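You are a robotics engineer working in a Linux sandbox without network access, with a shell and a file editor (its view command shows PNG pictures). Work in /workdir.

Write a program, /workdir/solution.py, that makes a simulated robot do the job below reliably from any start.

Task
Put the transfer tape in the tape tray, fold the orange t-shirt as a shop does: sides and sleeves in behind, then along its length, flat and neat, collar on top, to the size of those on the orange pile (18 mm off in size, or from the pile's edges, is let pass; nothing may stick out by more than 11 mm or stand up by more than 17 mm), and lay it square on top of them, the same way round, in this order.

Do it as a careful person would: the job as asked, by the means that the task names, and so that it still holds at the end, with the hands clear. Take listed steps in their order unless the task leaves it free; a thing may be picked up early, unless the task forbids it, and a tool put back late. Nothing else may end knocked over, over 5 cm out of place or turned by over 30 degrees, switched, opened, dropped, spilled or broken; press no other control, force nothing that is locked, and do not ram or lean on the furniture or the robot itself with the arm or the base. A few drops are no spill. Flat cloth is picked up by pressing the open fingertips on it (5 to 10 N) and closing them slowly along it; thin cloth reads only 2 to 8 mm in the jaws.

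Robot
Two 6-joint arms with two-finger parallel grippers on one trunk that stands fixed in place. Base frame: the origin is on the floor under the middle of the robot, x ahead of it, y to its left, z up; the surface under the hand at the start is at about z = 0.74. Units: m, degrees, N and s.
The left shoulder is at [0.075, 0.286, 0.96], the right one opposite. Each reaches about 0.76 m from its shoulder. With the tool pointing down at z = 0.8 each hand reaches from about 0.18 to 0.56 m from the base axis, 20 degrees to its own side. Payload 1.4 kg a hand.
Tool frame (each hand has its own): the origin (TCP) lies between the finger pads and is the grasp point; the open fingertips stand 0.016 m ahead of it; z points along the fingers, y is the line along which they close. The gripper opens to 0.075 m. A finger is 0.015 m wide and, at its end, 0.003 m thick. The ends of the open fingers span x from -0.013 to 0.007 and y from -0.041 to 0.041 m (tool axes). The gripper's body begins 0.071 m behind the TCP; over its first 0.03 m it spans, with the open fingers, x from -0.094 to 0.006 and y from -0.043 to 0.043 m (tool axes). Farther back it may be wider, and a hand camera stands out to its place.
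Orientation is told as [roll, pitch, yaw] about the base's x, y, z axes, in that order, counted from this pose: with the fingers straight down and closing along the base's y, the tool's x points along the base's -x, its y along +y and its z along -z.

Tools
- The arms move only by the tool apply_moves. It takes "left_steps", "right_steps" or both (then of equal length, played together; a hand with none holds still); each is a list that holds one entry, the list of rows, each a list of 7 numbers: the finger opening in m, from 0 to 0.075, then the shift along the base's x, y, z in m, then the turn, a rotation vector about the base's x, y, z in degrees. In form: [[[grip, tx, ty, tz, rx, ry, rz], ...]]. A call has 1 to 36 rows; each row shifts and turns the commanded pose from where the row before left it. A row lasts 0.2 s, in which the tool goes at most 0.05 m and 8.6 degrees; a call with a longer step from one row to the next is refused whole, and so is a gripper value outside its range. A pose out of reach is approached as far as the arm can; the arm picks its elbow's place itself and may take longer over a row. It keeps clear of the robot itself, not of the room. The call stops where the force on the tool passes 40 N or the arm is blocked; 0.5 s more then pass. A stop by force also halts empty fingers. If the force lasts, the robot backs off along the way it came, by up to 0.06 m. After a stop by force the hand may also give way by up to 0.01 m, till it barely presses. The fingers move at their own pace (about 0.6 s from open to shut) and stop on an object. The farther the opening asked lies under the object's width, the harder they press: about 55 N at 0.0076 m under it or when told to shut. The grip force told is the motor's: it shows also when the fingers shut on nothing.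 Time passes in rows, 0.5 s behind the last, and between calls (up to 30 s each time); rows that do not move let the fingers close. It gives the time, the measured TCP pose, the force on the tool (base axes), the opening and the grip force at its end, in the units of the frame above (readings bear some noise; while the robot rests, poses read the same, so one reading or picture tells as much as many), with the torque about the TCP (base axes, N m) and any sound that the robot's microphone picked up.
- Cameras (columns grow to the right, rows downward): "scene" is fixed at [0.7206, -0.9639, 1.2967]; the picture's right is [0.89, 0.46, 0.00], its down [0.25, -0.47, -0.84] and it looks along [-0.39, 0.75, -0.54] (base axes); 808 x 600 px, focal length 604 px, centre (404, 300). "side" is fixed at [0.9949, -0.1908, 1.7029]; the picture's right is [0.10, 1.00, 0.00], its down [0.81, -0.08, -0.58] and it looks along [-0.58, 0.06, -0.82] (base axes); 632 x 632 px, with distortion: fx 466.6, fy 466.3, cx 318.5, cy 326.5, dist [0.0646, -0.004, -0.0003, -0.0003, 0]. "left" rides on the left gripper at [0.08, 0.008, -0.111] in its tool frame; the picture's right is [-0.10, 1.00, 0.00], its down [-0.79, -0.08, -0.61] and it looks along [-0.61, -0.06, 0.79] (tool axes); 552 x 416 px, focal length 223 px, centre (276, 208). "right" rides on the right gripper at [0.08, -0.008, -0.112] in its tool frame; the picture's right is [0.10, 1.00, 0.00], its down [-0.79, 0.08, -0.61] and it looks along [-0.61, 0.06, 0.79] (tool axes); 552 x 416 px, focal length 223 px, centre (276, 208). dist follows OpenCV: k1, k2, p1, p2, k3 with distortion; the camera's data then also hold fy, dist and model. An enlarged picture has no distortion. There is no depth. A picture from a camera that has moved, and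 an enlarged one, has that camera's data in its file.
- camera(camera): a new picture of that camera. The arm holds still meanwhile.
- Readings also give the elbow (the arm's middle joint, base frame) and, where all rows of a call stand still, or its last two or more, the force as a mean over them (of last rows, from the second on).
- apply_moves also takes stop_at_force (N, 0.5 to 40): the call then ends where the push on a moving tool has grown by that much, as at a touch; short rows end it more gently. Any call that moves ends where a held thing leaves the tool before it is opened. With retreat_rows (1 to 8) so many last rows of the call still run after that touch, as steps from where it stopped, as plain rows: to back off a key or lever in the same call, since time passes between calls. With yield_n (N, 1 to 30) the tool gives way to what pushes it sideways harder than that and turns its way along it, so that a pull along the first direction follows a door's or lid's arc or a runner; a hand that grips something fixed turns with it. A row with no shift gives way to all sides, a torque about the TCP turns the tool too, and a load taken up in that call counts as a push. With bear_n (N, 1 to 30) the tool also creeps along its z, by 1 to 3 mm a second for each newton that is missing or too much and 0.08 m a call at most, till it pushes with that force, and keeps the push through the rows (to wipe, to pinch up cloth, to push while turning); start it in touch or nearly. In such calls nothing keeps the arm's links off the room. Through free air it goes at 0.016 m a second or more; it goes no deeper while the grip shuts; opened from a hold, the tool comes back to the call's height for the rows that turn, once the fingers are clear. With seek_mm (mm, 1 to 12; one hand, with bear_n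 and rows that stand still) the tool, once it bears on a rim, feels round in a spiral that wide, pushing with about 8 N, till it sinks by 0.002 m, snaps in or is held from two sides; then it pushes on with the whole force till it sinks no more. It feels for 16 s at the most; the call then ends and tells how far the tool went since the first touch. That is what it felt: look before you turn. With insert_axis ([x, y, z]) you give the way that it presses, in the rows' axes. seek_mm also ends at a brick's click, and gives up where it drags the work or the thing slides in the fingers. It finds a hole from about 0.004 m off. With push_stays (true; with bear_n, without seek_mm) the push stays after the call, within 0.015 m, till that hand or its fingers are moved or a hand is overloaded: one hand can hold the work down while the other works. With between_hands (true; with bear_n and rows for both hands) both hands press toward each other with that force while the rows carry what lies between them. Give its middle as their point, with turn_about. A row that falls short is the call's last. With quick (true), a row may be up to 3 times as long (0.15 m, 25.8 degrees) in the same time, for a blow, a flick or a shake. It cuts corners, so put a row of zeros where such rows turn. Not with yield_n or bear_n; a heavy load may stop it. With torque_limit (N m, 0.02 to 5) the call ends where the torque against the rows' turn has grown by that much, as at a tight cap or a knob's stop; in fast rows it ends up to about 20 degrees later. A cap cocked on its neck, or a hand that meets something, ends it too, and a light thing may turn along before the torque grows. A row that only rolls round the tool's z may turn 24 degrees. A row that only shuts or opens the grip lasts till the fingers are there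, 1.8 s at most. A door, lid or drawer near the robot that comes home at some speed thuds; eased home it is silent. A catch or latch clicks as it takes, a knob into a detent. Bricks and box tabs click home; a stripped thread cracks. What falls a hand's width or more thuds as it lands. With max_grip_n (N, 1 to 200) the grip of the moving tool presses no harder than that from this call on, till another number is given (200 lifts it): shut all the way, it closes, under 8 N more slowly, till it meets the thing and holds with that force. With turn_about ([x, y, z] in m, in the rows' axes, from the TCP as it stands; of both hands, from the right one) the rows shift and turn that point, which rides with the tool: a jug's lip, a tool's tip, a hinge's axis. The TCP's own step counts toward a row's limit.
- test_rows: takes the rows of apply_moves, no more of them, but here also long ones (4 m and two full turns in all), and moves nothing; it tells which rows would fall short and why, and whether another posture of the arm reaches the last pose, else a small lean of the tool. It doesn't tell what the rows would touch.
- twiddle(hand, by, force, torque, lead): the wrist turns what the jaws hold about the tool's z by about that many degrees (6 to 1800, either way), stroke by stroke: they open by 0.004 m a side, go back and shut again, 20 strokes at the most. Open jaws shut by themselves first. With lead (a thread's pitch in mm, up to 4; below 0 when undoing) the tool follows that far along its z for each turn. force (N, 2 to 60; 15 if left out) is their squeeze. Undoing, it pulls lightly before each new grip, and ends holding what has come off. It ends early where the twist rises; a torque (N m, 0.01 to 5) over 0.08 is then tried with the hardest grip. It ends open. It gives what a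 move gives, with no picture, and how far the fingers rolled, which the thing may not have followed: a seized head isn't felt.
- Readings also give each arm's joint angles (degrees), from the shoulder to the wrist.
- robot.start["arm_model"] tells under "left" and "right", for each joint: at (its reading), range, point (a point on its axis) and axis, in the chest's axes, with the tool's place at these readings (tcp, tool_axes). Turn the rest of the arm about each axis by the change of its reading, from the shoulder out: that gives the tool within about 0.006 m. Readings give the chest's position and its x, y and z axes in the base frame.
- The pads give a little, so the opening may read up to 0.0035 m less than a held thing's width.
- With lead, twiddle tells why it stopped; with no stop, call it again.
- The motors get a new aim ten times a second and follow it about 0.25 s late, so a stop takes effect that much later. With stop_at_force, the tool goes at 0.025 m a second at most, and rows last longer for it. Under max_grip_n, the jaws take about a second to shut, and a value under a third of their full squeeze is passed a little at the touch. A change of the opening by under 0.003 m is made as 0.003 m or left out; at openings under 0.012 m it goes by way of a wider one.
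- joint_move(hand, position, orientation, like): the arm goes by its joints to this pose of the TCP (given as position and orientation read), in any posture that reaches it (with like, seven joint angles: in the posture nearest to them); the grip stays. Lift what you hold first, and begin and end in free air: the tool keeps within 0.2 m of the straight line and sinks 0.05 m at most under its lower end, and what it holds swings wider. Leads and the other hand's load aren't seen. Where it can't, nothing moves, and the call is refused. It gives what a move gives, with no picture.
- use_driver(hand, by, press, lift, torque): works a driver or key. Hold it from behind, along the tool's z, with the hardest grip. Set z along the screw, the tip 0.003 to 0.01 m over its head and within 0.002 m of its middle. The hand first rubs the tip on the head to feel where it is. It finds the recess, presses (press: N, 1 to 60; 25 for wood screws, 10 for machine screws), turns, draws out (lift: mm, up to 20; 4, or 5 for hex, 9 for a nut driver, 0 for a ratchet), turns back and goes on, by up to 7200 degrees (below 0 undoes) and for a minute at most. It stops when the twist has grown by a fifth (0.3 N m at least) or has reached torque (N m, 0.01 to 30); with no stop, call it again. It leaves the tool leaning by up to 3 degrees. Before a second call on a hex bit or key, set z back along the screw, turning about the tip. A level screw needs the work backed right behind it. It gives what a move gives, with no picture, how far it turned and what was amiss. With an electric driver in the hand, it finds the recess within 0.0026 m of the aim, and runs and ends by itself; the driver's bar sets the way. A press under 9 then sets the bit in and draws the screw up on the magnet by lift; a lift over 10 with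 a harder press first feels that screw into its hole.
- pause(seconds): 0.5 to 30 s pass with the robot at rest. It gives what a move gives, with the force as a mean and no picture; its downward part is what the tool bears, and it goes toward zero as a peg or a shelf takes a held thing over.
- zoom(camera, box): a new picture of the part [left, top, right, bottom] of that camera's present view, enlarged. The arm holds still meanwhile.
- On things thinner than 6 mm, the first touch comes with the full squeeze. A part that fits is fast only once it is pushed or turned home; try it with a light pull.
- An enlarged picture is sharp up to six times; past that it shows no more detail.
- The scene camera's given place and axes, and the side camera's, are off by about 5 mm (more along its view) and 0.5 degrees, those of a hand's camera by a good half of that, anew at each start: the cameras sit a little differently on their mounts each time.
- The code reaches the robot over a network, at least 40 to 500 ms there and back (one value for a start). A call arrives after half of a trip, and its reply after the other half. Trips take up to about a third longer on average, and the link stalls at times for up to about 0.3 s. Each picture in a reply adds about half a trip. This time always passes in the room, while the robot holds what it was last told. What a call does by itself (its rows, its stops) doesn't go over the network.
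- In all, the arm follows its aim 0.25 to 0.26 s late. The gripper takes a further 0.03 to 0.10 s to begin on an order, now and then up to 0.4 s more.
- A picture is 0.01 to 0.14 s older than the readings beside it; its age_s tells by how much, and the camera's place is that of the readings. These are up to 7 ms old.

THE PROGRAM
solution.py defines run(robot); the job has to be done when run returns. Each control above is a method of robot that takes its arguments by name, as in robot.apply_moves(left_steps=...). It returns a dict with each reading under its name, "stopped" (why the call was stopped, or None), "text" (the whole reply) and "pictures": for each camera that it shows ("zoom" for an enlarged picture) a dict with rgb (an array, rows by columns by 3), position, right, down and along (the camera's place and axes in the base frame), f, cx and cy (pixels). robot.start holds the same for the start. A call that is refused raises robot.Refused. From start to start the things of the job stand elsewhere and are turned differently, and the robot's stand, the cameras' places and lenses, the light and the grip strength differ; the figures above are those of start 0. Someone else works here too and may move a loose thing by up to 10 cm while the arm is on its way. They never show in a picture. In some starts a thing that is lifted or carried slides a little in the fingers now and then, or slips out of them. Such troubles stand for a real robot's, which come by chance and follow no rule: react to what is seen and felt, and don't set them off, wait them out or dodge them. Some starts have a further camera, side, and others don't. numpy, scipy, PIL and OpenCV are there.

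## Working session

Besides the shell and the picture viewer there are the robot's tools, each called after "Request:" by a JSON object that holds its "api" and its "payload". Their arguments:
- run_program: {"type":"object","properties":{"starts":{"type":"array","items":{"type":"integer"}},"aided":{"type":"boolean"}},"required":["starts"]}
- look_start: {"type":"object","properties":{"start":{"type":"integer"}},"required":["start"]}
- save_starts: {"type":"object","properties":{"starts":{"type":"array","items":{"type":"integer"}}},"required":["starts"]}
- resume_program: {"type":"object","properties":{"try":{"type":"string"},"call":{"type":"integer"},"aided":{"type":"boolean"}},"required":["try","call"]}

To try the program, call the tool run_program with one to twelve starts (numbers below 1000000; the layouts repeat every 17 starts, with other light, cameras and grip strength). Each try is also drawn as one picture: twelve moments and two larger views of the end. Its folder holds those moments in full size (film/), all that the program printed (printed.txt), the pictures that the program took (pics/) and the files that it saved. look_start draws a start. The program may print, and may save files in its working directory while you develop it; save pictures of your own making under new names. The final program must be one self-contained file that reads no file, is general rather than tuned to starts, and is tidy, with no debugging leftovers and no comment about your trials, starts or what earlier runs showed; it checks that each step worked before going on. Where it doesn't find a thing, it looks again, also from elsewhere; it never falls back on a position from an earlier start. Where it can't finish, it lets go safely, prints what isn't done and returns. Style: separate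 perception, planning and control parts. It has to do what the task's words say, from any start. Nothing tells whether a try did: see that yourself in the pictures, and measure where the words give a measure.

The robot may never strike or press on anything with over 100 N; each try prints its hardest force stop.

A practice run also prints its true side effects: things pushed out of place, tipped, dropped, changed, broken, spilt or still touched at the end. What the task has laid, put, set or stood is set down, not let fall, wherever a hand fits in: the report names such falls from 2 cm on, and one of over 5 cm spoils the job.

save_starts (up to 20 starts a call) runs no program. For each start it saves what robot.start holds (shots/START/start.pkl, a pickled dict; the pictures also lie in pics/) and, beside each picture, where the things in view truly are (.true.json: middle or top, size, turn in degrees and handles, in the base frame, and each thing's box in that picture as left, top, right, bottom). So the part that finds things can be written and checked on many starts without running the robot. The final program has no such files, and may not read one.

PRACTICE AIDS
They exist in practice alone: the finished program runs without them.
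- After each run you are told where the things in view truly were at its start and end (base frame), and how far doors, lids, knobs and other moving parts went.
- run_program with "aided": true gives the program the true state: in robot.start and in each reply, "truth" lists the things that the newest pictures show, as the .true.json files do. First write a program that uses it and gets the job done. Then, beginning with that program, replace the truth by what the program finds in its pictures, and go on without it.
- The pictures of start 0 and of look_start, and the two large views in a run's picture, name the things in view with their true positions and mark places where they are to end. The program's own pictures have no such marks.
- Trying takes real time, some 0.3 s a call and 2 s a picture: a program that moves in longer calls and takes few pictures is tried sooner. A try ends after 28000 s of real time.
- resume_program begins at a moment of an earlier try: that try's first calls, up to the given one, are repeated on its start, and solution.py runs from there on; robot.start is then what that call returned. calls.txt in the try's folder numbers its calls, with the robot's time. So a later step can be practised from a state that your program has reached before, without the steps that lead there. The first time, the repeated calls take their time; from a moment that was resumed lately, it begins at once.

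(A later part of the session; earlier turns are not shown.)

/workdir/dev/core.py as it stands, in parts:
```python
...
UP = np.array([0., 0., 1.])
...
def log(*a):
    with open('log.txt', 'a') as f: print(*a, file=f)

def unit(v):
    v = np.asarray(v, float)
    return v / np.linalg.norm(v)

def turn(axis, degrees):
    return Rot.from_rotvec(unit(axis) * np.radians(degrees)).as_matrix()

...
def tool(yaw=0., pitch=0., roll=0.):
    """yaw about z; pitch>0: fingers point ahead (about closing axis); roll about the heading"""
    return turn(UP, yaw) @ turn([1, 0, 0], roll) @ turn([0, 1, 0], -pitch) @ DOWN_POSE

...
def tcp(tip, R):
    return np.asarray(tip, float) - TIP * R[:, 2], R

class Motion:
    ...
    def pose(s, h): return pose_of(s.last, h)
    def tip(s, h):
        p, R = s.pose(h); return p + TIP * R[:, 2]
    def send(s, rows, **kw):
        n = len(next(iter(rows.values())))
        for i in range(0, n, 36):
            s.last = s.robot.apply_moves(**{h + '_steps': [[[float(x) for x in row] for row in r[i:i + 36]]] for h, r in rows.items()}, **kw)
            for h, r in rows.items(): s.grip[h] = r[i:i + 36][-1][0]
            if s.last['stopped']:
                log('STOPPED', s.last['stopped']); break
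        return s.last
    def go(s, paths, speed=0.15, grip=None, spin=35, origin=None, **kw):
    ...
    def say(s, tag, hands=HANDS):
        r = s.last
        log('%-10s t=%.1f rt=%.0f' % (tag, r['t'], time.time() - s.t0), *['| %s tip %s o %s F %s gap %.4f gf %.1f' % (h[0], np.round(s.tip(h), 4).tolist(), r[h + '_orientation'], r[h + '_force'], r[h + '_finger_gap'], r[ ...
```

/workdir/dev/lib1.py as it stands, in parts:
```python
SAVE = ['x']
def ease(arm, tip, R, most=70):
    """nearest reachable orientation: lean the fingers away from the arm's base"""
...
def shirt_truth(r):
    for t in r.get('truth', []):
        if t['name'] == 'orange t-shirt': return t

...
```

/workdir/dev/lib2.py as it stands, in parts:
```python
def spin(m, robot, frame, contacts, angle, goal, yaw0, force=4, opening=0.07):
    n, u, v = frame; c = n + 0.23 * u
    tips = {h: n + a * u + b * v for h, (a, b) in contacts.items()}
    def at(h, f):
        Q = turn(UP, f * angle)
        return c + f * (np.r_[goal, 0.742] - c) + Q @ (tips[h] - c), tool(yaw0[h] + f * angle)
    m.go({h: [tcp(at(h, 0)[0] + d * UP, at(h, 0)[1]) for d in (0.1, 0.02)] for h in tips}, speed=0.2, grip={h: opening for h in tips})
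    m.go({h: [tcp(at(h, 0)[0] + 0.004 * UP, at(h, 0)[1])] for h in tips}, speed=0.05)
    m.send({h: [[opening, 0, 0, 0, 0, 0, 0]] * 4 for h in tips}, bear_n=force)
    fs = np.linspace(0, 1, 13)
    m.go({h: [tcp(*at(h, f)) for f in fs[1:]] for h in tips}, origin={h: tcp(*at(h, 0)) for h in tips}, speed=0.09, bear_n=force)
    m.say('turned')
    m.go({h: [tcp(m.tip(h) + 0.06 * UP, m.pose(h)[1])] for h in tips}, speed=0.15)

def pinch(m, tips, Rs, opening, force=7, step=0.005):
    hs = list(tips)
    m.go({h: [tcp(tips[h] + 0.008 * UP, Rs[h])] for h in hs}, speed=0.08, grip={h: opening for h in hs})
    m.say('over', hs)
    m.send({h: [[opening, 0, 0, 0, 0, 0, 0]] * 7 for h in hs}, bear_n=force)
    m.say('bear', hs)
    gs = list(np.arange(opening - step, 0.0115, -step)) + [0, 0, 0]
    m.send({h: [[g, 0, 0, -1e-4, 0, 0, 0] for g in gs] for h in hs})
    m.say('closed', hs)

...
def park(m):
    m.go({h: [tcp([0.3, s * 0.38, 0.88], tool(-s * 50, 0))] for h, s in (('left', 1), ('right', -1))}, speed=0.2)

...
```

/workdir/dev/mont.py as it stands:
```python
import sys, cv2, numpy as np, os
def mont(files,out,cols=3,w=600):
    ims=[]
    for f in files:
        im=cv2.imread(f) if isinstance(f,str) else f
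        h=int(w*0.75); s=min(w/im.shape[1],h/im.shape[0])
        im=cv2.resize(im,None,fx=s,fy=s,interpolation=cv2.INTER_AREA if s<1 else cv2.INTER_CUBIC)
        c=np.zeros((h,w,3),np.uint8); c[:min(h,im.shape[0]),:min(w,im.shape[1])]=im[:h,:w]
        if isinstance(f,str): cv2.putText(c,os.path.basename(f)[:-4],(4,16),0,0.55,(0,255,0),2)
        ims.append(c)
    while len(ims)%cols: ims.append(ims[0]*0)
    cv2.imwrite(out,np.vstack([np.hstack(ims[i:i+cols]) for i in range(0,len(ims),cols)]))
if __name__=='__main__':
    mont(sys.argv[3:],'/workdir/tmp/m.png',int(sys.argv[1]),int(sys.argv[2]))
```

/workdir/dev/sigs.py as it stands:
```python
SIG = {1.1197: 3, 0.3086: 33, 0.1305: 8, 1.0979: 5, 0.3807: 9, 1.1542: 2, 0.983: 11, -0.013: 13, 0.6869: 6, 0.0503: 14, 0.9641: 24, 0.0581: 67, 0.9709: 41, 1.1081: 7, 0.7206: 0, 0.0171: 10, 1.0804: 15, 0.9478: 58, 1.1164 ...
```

View /workdir/tmp/m.png

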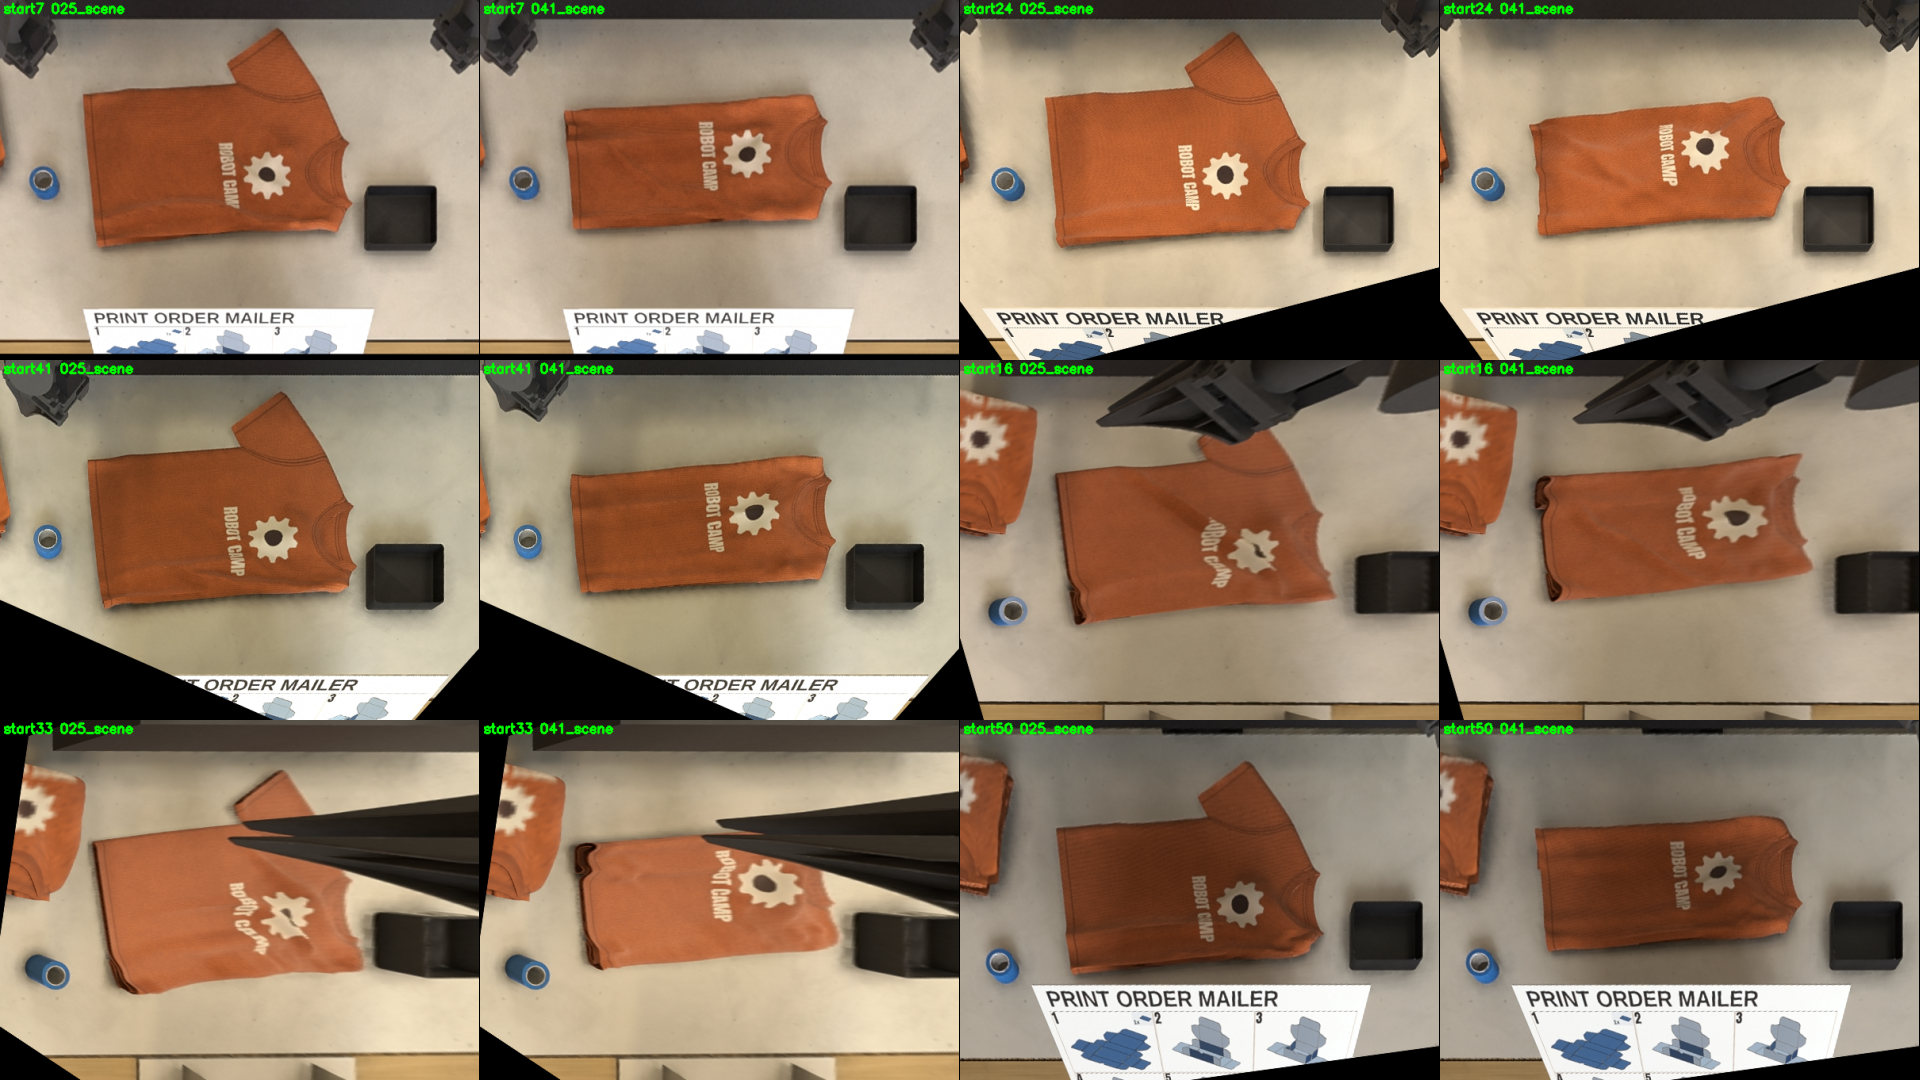

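```bash
cd /workdir/dev; cat >> lib2.py <<'EOF'

def pile_truth(r):
    ts = [t for t in r['truth'] if t['name'].startswith('folded')]
    return max(ts, key=lambda t: t['centre'][2]) if ts else None

def zoomat(robot, cam, X, size, pic):
    X = np.asarray(X) - pic['position']; z = X @ pic['along']
    u = pic['f'] * (X @ pic['right']) / z + pic['cx']; v = pic['f'] * (X @ pic['down']) / z + pic['cy']
    s = pic['f'] * size / z / 2; H, W = pic['rgb'].shape[:2]
    box = [int(max(0, u - s * 1.33)), int(max(0, v - s)), int(min(W, u + s * 1.33)), int(min(H, v + s))]
    if box[2] - box[0] < 10 or box[3] - box[1] < 10: return None
    return robot.zoom(camera=cam, box=box)

FIXED = {}
def snap(robot, tag, X, size=0.45):
    ims = []; t = None
    for c in ('scene', 'side'):
        if c not in FIXED: FIXED[c] = robot.camera(camera=c)['pictures'][c]
        r = zoomat(robot, c, X, size, FIXED[c])
        if r is None: continue
        ims.append(r['pictures']['zoom']['rgb']); t = shirt_truth(r) or t
    for i, p in enumerate(ims): cv2.imwrite('z%02d_%s_%d.jpg' % (len(SAVE), tag, i), p[:, :, ::-1])
    SAVE.append(tag)
    if t: log('  PIC', tag, {k: t[k] for k in ('corners', 'own_corners', 'neck', 'top_z')})
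    return t
EOF
cat > e4.py <<'EOF'
def run(robot):
    m = Motion(robot)
    r = robot.camera(camera='scene'); t = shirt_truth(r); P = pile_truth(r)
    n = np.array(t['neck']); c = np.array(t['own_corners']); hem = c[np.argsort(c[:, 1])[:2]].mean(0); n[2] = hem[2] = 0.746
    u = unit(hem - n); yaw = np.degrees(np.arctan2(u[1], u[0])) + 90
    mid = n + 0.235 * u
    h = 'right'; A = m.arm[h]
    R = tool(yaw)
    m.go({h: [tcp(mid + 0.05 * UP, R)]}, speed=0.2, grip={h: 0.05})
    pinch(m, {h: mid}, {h: R}, 0.05, 8, step=0.015)
    snap(robot, 'pinched', mid)
    m.go({h: [tcp(mid + 0.10 * UP, R)]}, speed=0.1)
    snap(robot, 'half', mid + 0.05 * UP)
    pc = np.array(P['centre']); pa = P['yaw'] + 90; d = turn(UP, pa) @ [1, 0, 0]; top = P['foot_top_z'][1]
    m.go({h: [tcp([0.38, -0.1, 0.98], tool(yaw - 10)), tcp([0.40, -0.18, 1.02], tool(yaw - 55, 10, 15)), tcp([0.44, -0.3, 1.05], tool(pa - 90, 0, 30))]}, speed=0.1)
    m.say('hang', [h])
    snap(robot, 'hang', m.tip(h) - 0.12 * UP)
    far = pc + 0.122 * d; far[2] = top; near = pc - 0.122 * d; near[2] = top
    m.go({h: [ease(A, far + 0.27 * UP + 0.01 * d, tool(pa - 90, 0, 30)), ease(A, far + 0.23 * UP, tool(pa - 90, 0, 25))]}, speed=0.1)
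    m.say('overpile', [h])
    m.go({h: [ease(A, (far + near) / 2 + 0.13 * UP, tool(pa - 90, 0, 20))]}, speed=0.1)
    snap(robot, 'laying', pc + 0.05 * UP)
    m.go({h: [ease(A, near + 0.03 * UP + 0.015 * d, tool(pa - 90, 0, 10)), ease(A, near + 0.012 * UP + 0.008 * d, tool(pa - 90, 0, 10))]}, speed=0.1)
    m.say('laid', [h])
    m.send({h: [[0.025, 0, 0, 0, 0, 0, 0]]})
    m.go({h: [ease(A, m.tip(h) + 0.06 * UP, m.pose(h)[1]), tcp([0.35, -0.2, 0.93], tool(-30))]}, speed=0.15)
    snap(robot, 'end', pc, 0.35)
EOF
cat core.py sigs.py lib1.py lib2.py e4.py > ../solution.py
```

```text
(no output)
```

Request:
{"api": "resume_program", "payload": {"try": "runs/006_start41", "call": 34, "aided": true}}

```text
start 41: the program ran to its end; ended at 106 s after 24 calls; force stops 0; side effects: none; picture: runs/007_start41/film.png
truly, at the start (base frame, m): transfer tape middle [0.439, -0.358, 0.75], turned -157.0 degrees; tape tray top [0.5, 0.3, 0.744], turned -90.0 degrees; orange t-shirt middle [0.418, -0.103, 0.742], its own corners (two of the hem, then the upper outer ends) [[0.674, -0.29, 0.742], [0.681, 0.074, 0.743], [0.297, 0.174, 0.743], [0.286, -0.375, 0.743]], the middle of its top edge [0.194, -0.099, 0.742], 100% lying open; folded orange t-shirt middle [0.32, -0.545, 0.771], turned -82.0 degrees; folded orange t-shirt middle [0.322, -0.548, 0.75], turned -85.0 degrees; tape tray middle [0.5, 0.3, 0.754], turned -90.0 degrees
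truly, at the end (base frame, m): transfer tape middle [0.431, -0.364, 0.75], turned -147.0 degrees; tape tray top [0.5, 0.3, 0.744], turned -90.0 degrees; orange t-shirt middle [0.348, -0.534, 0.801], its own corners (two of the hem, then the upper outer ends) [[0.365, -0.424, 0.775], [0.403, -0.617, 0.783], [0.448, -0.532, 0.773], [0.435, -0.44, 0.753]], the middle of its top edge [0.421, -0.494, 0.789], 23% lying open; tape tray middle [0.5, 0.3, 0.754], turned -90.0 degrees; folded orange t-shirt middle [0.32, -0.545, 0.771], turned -82.0 degrees; folded orange t-shirt middle [0.322, -0.548, 0.75], turned -85.0 degrees
```

```bash
cd /workdir; cut -c1-330 runs/007_start41/log.txt; python3 dev/mont.py 4 480 runs/007_start41/z*.jpg
```

```text
over       t=76.3 rt=3 | r tip [0.4011, -0.0372, 0.7542] o [0.3, 0.1, 7.4] F [0.5, 0.0, 0.3] gap 0.0502 gf 0.0
bear       t=78.4 rt=9 | r tip [0.4, -0.0361, 0.7436] o [0.2, 0.1, 7.5] F [-0.7, -0.7, 5.0] gap 0.0502 gf 0.0
closed     t=82.5 rt=27 | r tip [0.4022, -0.0337, 0.7429] o [0.9, -0.2, 7.6] F [0.5, 0.5, 6.1] gap 0.0032 gf 51.5
  PIC pinched {'corners': [[0.525, -0.26, 0.755], [0.496, 0.176, 0.749], [0.288, 0.173, 0.757], [0.316, -0.279, 0.748]], 'own_corners': [[0.383, -0.275, 0.742], [0.48, -0.263, 0.742], [0.393, 0.084, 0.741], [0.405, 0.081, 0.745]], 'neck': [0.372, 0.181, 0.742], 'top_z': 0.764}
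  PIC half {'corners': [[0.529, -0.231, 0.755], [0.504, 0.145, 0.751], [0.281, 0.147, 0.745], [0.317, -0.275, 0.752]], 'own_corners': [[0.381, -0.272, 0.742], [0.484, -0.241, 0.742], [0.392, 0.073, 0.741], [0.403, 0.068, 0.747]], 'neck': [0.378, 0.161, 0.742], 'top_z': 0.836}
hang       t=88.5 rt=62 | r tip [0.3814, -0.0969, 0.9705] o [-0.4, -0.3, -1.2] F [0.2, -1.1, -0.4] gap 0.0032 gf 51.9
  PIC hang {'corners': [[0.494, -0.016, 0.776], [0.321, 0.015, 0.76], [0.275, -0.201, 0.755], [0.472, -0.175, 0.742]], 'own_corners': [[0.331, -0.195, 0.742], [0.447, -0.159, 0.742], [0.4, -0.071, 0.741], [0.391, -0.076, 0.748]], 'neck': [0.387, -0.061, 0.746], 'top_z': 0.981}
overpile   t=94.9 rt=89 | r tip [0.4418, -0.5273, 1.0133] o [25.3, -0.2, -82.3] F [1.2, -0.9, 1.1] gap 0.0032 gf 51.6
  PIC laying {'corners': [[0.502, -0.439, 0.752], [0.34, -0.454, 0.795], [0.315, -0.595, 0.855], [0.484, -0.629, 0.758]], 'own_corners': [[0.393, -0.419, 0.772], [0.432, -0.617, 0.783], [0.437, -0.537, 0.744], [0.455, -0.47, 0.741]], 'neck': [0.457, -0.49, 0.754], 'top_z': 0.917}
laid       t=100.3 rt=120 | r tip [0.2108, -0.5626, 0.7977] o [11.4, -1.0, -81.8] F [1.5, -0.9, 1.0] gap 0.0032 gf 51.8
  PIC end {'corners': [[0.445, -0.444, 0.794], [0.244, -0.489, 0.797], [0.221, -0.587, 0.792], [0.437, -0.65, 0.792]], 'own_corners': [[0.365, -0.424, 0.775], [0.403, -0.617, 0.783], [0.448, -0.532, 0.773], [0.435, -0.44, 0.753]], 'neck': [0.421, -0.494, 0.789], 'top_z': 0.842}
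```

View /workdir/tmp/m.png

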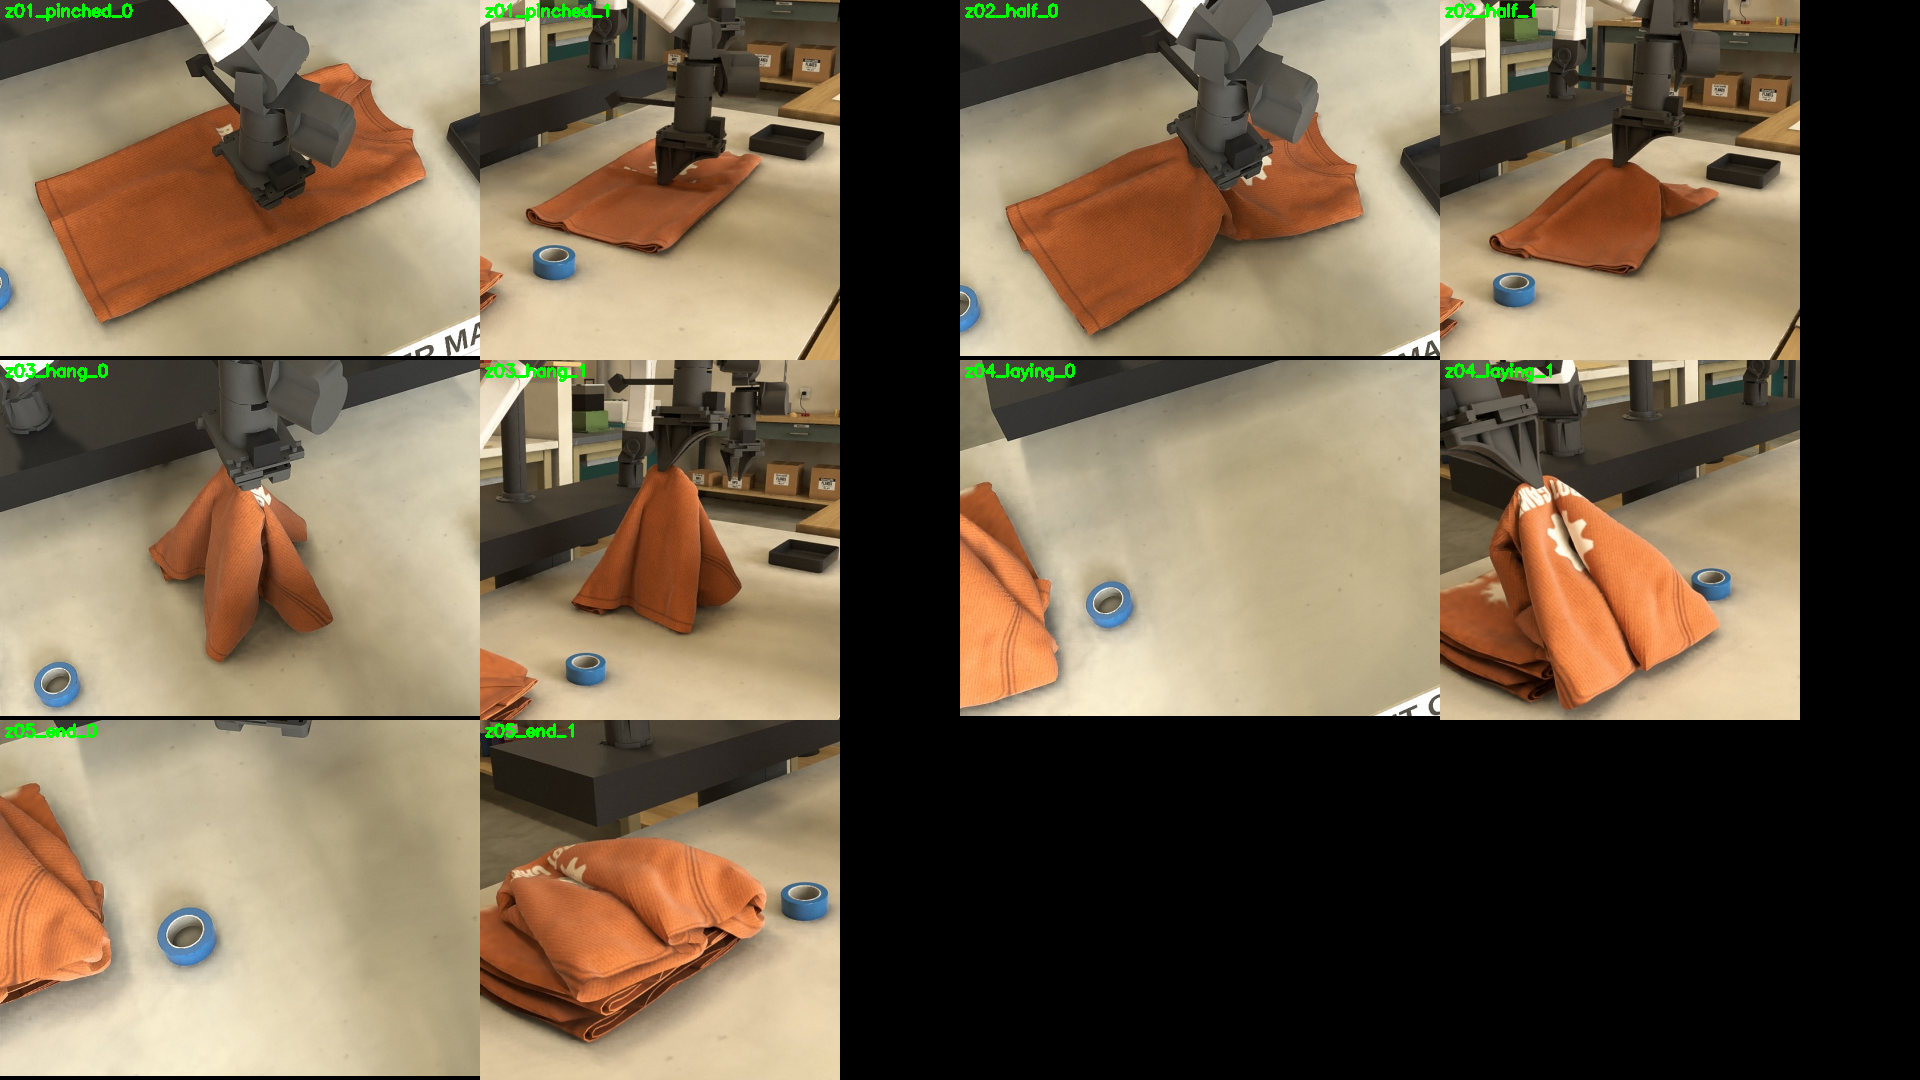

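```bash
cd /workdir/dev; python3 - <<'EOF'
s=open('core.py').read()
s=s.replace("""            if s.last['stopped']:""","""            extra = [l for l in s.last['text'].split('\\n') if not l.startswith(('t:', 'left_', 'right_', 'chest', 'left joints allow', 'right joints allow', 'stops so', 'hardest'))]
            if extra: log('   NOTE', extra)
            if s.last['stopped']:""")
open('core.py','w').write(s)
s=open('lib2.py').read()
s=s.replace("def pinch(m, tips, Rs, opening, force=7, step=0.005):","def pinch(m, tips, Rs, opening, force=7, step=0.005, **kw):").replace("bear_n=force)\n    m.say('bear', hs)","bear_n=force, **kw)\n    m.say('bear', hs)")
open('lib2.py','w').write(s)
EOF
cat >> lib2.py <<'EOF'

def strip_frame(t):
    n = np.array(t['neck']); c = np.array(t['corners']); n[2] = 0.746; c[:, 2] = 0.746
    o = np.argsort(-np.linalg.norm(c - n, axis=1))
    hem = c[o[:2]].mean(0); top = c[o[2:]].mean(0)
    u = unit(hem - top)
    n = top + ((n - top) @ u) * u
    log('strip len %.3f w %.3f %.3f' % ((hem - n) @ u, np.linalg.norm(c[o[0]] - c[o[1]]), np.linalg.norm(c[o[2]] - c[o[3]])))
    return n, u, np.cross(UP, u)

def length_fold(m, robot, frame, umid=0.232, half=0.095, lean=25, opening=0.04, H=0.265, endx=0.27, endy=0., endyaw=0.):
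    n, u, v = frame; c = -u; left = -v
    yaw = np.degrees(np.arctan2(c[1], c[0]))
    mid = n + umid * u
    S = {'left': 1, 'right': -1}
    def hold(h, centre, yaw, tilt=0):
        Q = turn(UP, yaw)
        return tcp(np.asarray(centre) + S[h] * half * Q[:, 1], Q @ turn([0, 1, 0], -tilt) @ tool(-90 * S[h], lean))
    m.go({h: [hold(h, mid + 0.06 * UP, yaw)] for h in S}, speed=0.2, grip={h: opening for h in S})
    pinch(m, {h: mid + S[h] * half * left for h in S}, {h: hold(h, mid, yaw)[1] for h in S}, opening, 8, step=0.014, insert_axis=[0, 0, -1])
    snap(robot, 'pinched', mid)
    m.go({h: [hold(h, mid + 0.12 * UP, yaw, 5)] for h in S}, speed=0.1)
    snap(robot, 'half', mid + 0.05 * UP)
    d = turn(UP, endyaw)[:, 0]
    end = np.array([endx, endy, 0.746])
    m.go({h: [hold(h, mid + (H - 0.02) * UP, yaw, 20), hold(h, end + 0.24 * d + H * UP, endyaw, 30)] for h in S}, speed=0.1)
    m.say('hang')
    snap(robot, 'hang', end + 0.24 * d + 0.12 * UP)
    m.go({h: [hold(h, end + 0.22 * d + 0.22 * UP, endyaw, 30), hold(h, end + 0.13 * d + 0.12 * UP, endyaw, 25)] for h in S}, speed=0.1)
    snap(robot, 'laying', end + 0.12 * d + 0.05 * UP)
    m.go({h: [hold(h, end + 0.03 * d + 0.03 * UP, endyaw, 20), hold(h, end + 0.012 * UP, endyaw, 20)] for h in S}, speed=0.1)
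    m.say('laid')
    m.send({h: [[0.025, 0, 0, 0, 0, 0, 0]] for h in S})
    m.go({h: [tcp(m.tip(h) - 0.05 * m.pose(h)[1][:, 2], m.pose(h)[1])] for h in S}, speed=0.1)
    park(m)
    return snap(robot, 'packet', end + 0.12 * d, 0.35)
EOF
cat > e5.py <<'EOF'
def run(robot):
    m = Motion(robot)
    r = robot.camera(camera='scene'); t = shirt_truth(r)
    n, u, v = strip_frame(t)
    a0 = np.degrees(np.arctan2(-u[1], -u[0]))
    spin(m, robot, (n, u, v), {'right': (0.38, 0.05), 'left': (0.10, -0.05)}, 15 - a0, (0.40, 0.0), {'right': 70, 'left': 0})
    park(m)
    t = snap(robot, 'spun', [0.4, 0, 0.75])
    length_fold(m, robot, strip_frame(t))
EOF
cat core.py sigs.py lib1.py lib2.py e5.py > ../solution.py
```

```text
(no output)
```

Request:
{"api": "resume_program", "payload": {"try": "runs/006_start41", "call": 34, "aided": true}}

```text
start 41: the program ran to its end; ended at 121 s after 32 calls; force stops 0; side effects: none; picture: runs/008_start41/film.png
truly, at the start (base frame, m): transfer tape middle [0.439, -0.358, 0.75], turned -157.0 degrees; tape tray top [0.5, 0.3, 0.744], turned -90.0 degrees; orange t-shirt middle [0.418, -0.103, 0.742], its own corners (two of the hem, then the upper outer ends) [[0.674, -0.29, 0.742], [0.681, 0.074, 0.743], [0.297, 0.174, 0.743], [0.286, -0.375, 0.743]], the middle of its top edge [0.194, -0.099, 0.742], 100% lying open; folded orange t-shirt middle [0.32, -0.545, 0.771], turned -82.0 degrees; folded orange t-shirt middle [0.322, -0.548, 0.75], turned -85.0 degrees; tape tray middle [0.5, 0.3, 0.754], turned -90.0 degrees
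truly, at the end (base frame, m): transfer tape middle [0.431, -0.364, 0.75], turned -147.0 degrees; tape tray top [0.5, 0.3, 0.744], turned -90.0 degrees; orange t-shirt middle [0.377, 0.009, 0.752], its own corners (two of the hem, then the upper outer ends) [[0.491, 0.07, 0.749], [0.489, -0.126, 0.755], [0.442, -0.034, 0.745], [0.433, 0.035, 0.745]], the middle of its top edge [0.496, 0.028, 0.745], 33% lying open; folded orange t-shirt middle [0.32, -0.545, 0.771], turned -82.0 degrees; folded orange t-shirt middle [0.322, -0.548, 0.75], turned -85.0 degrees; tape tray middle [0.5, 0.3, 0.754], turned -90.0 degrees
```

```bash
cd /workdir; d=$(ls -d runs/* | tail -1); cut -c1-330 $d/log.txt; python3 dev/mont.py 4 480 $d/z*.jpg
```

```text
strip len 0.472 w 0.218 0.222
turned     t=83.0 rt=45 | l tip [0.5076, 0.0895, 0.745] o [-0.2, 1.5, -77.7] F [-4.4, 3.0, 4.1] gap 0.0700 gf 0.0 | r tip [0.2729, -0.088, 0.7442] o [0.7, -0.8, -8.5] F [1.4, -0.9, 7.7] gap 0.0698 gf 0.0
  PIC spun {'corners': [[0.642, -0.01, 0.75], [0.576, 0.179, 0.757], [0.141, 0.008, 0.755], [0.219, -0.182, 0.753]], 'own_corners': [[0.167, -0.059, 0.742], [0.203, -0.14, 0.742], [0.517, 0.052, 0.741], [0.517, 0.041, 0.747]], 'neck': [0.612, 0.099, 0.751], 'top_z': 0.766}
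strip len 0.470 w 0.205 0.200
over       t=92.6 rt=62 | l tip [0.3692, 0.0868, 0.756] o [0.1, -25.4, -68.3] F [0.0, 0.7, 0.5] gap 0.0401 gf 0.1 | r tip [0.4357, -0.0861, 0.7575] o [-0.2, -25.0, 112.2] F [-2.1, 0.0, -0.7] gap 0.0401 gf 0.0
bear       t=94.7 rt=76 | l tip [0.3713, 0.084, 0.7453] o [0.5, -26.1, -68.4] F [-2.3, 2.1, 7.3] gap 0.0401 gf 0.1 | r tip [0.4365, -0.0849, 0.7456] o [-0.3, -25.0, 112.3] F [-1.7, -1.0, 5.0] gap 0.0400 gf 0.0
closed     t=101.9 rt=114 | l tip [0.3754, 0.0808, 0.7461] o [1.0, -27.1, -68.7] F [-2.2, 1.5, 7.5] gap 0.0059 gf 29.6 | r tip [0.4419, -0.0821, 0.7457] o [-1.6, -25.1, 112.8] F [-0.3, -0.8, 3.2] gap 0.0034 gf 12.5
  PIC pinched {'corners': [[0.634, -0.018, 0.749], [0.556, 0.183, 0.757], [0.154, 0.029, 0.753], [0.234, -0.179, 0.757]], 'own_corners': [[0.177, -0.041, 0.742], [0.217, -0.14, 0.742], [0.512, 0.05, 0.741], [0.513, 0.038, 0.747]], 'neck': [0.6, 0.102, 0.742], 'top_z': 0.768}
  PIC half {'corners': [[0.571, -0.034, 0.749], [0.507, 0.164, 0.757], [0.179, 0.044, 0.753], [0.258, -0.159, 0.742]], 'own_corners': [[0.209, -0.023, 0.742], [0.246, -0.119, 0.742], [0.444, 0.032, 0.741], [0.445, 0.023, 0.75]], 'neck': [0.542, 0.084, 0.745], 'top_z': 0.863}
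hang       t=109.0 rt=155 | l tip [0.5094, 0.0961, 1.0121] o [32.5, -21.4, -102.5] F [-2.4, 0.2, -1.4] gap 0.0049 gf 52.1 | r tip [0.5095, -0.0958, 1.0134] o [-32.3, -21.5, 103.1] F [-0.7, -0.1, -0.9] gap 0.0032 gf 11.8
  PIC hang {'corners': [[0.565, 0.129, 0.82], [0.469, 0.121, 0.784], [0.469, -0.107, 0.781], [0.542, -0.112, 0.827]], 'own_corners': [[0.493, 0.069, 0.774], [0.504, -0.106, 0.774], [0.498, -0.023, 0.844], [0.508, 0.037, 0.842]], 'neck': [0.532, 0.031, 0.792], 'top_z': 1.023}
  PIC laying {'corners': [[0.504, -0.12, 0.756], [0.504, 0.144, 0.743], [0.382, 0.12, 0.771], [0.394, -0.121, 0.762]], 'own_corners': [[0.502, 0.074, 0.742], [0.504, -0.119, 0.751], [0.455, -0.036, 0.745], [0.455, 0.038, 0.745]], 'neck': [0.532, 0.031, 0.743], 'top_z': 0.876}
laid       t=115.4 rt=190 | l tip [0.2732, 0.0929, 0.7628] o [22.9, -23.6, -99.2] F [0.9, 0.8, 0.1] gap 0.0049 gf 51.8 | r tip [0.2742, -0.0915, 0.7623] o [-23.2, -23.8, 99.1] F [0.6, 0.6, 0.7] gap 0.0032 gf 11.5
  PIC packet {'corners': [[0.489, -0.126, 0.755], [0.474, 0.137, 0.754], [0.262, 0.114, 0.767], [0.276, -0.107, 0.764]], 'own_corners': [[0.491, 0.07, 0.749], [0.489, -0.126, 0.755], [0.442, -0.034, 0.745], [0.433, 0.035, 0.745]], 'neck': [0.496, 0.028, 0.745], 'top_z': 0.779}
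```

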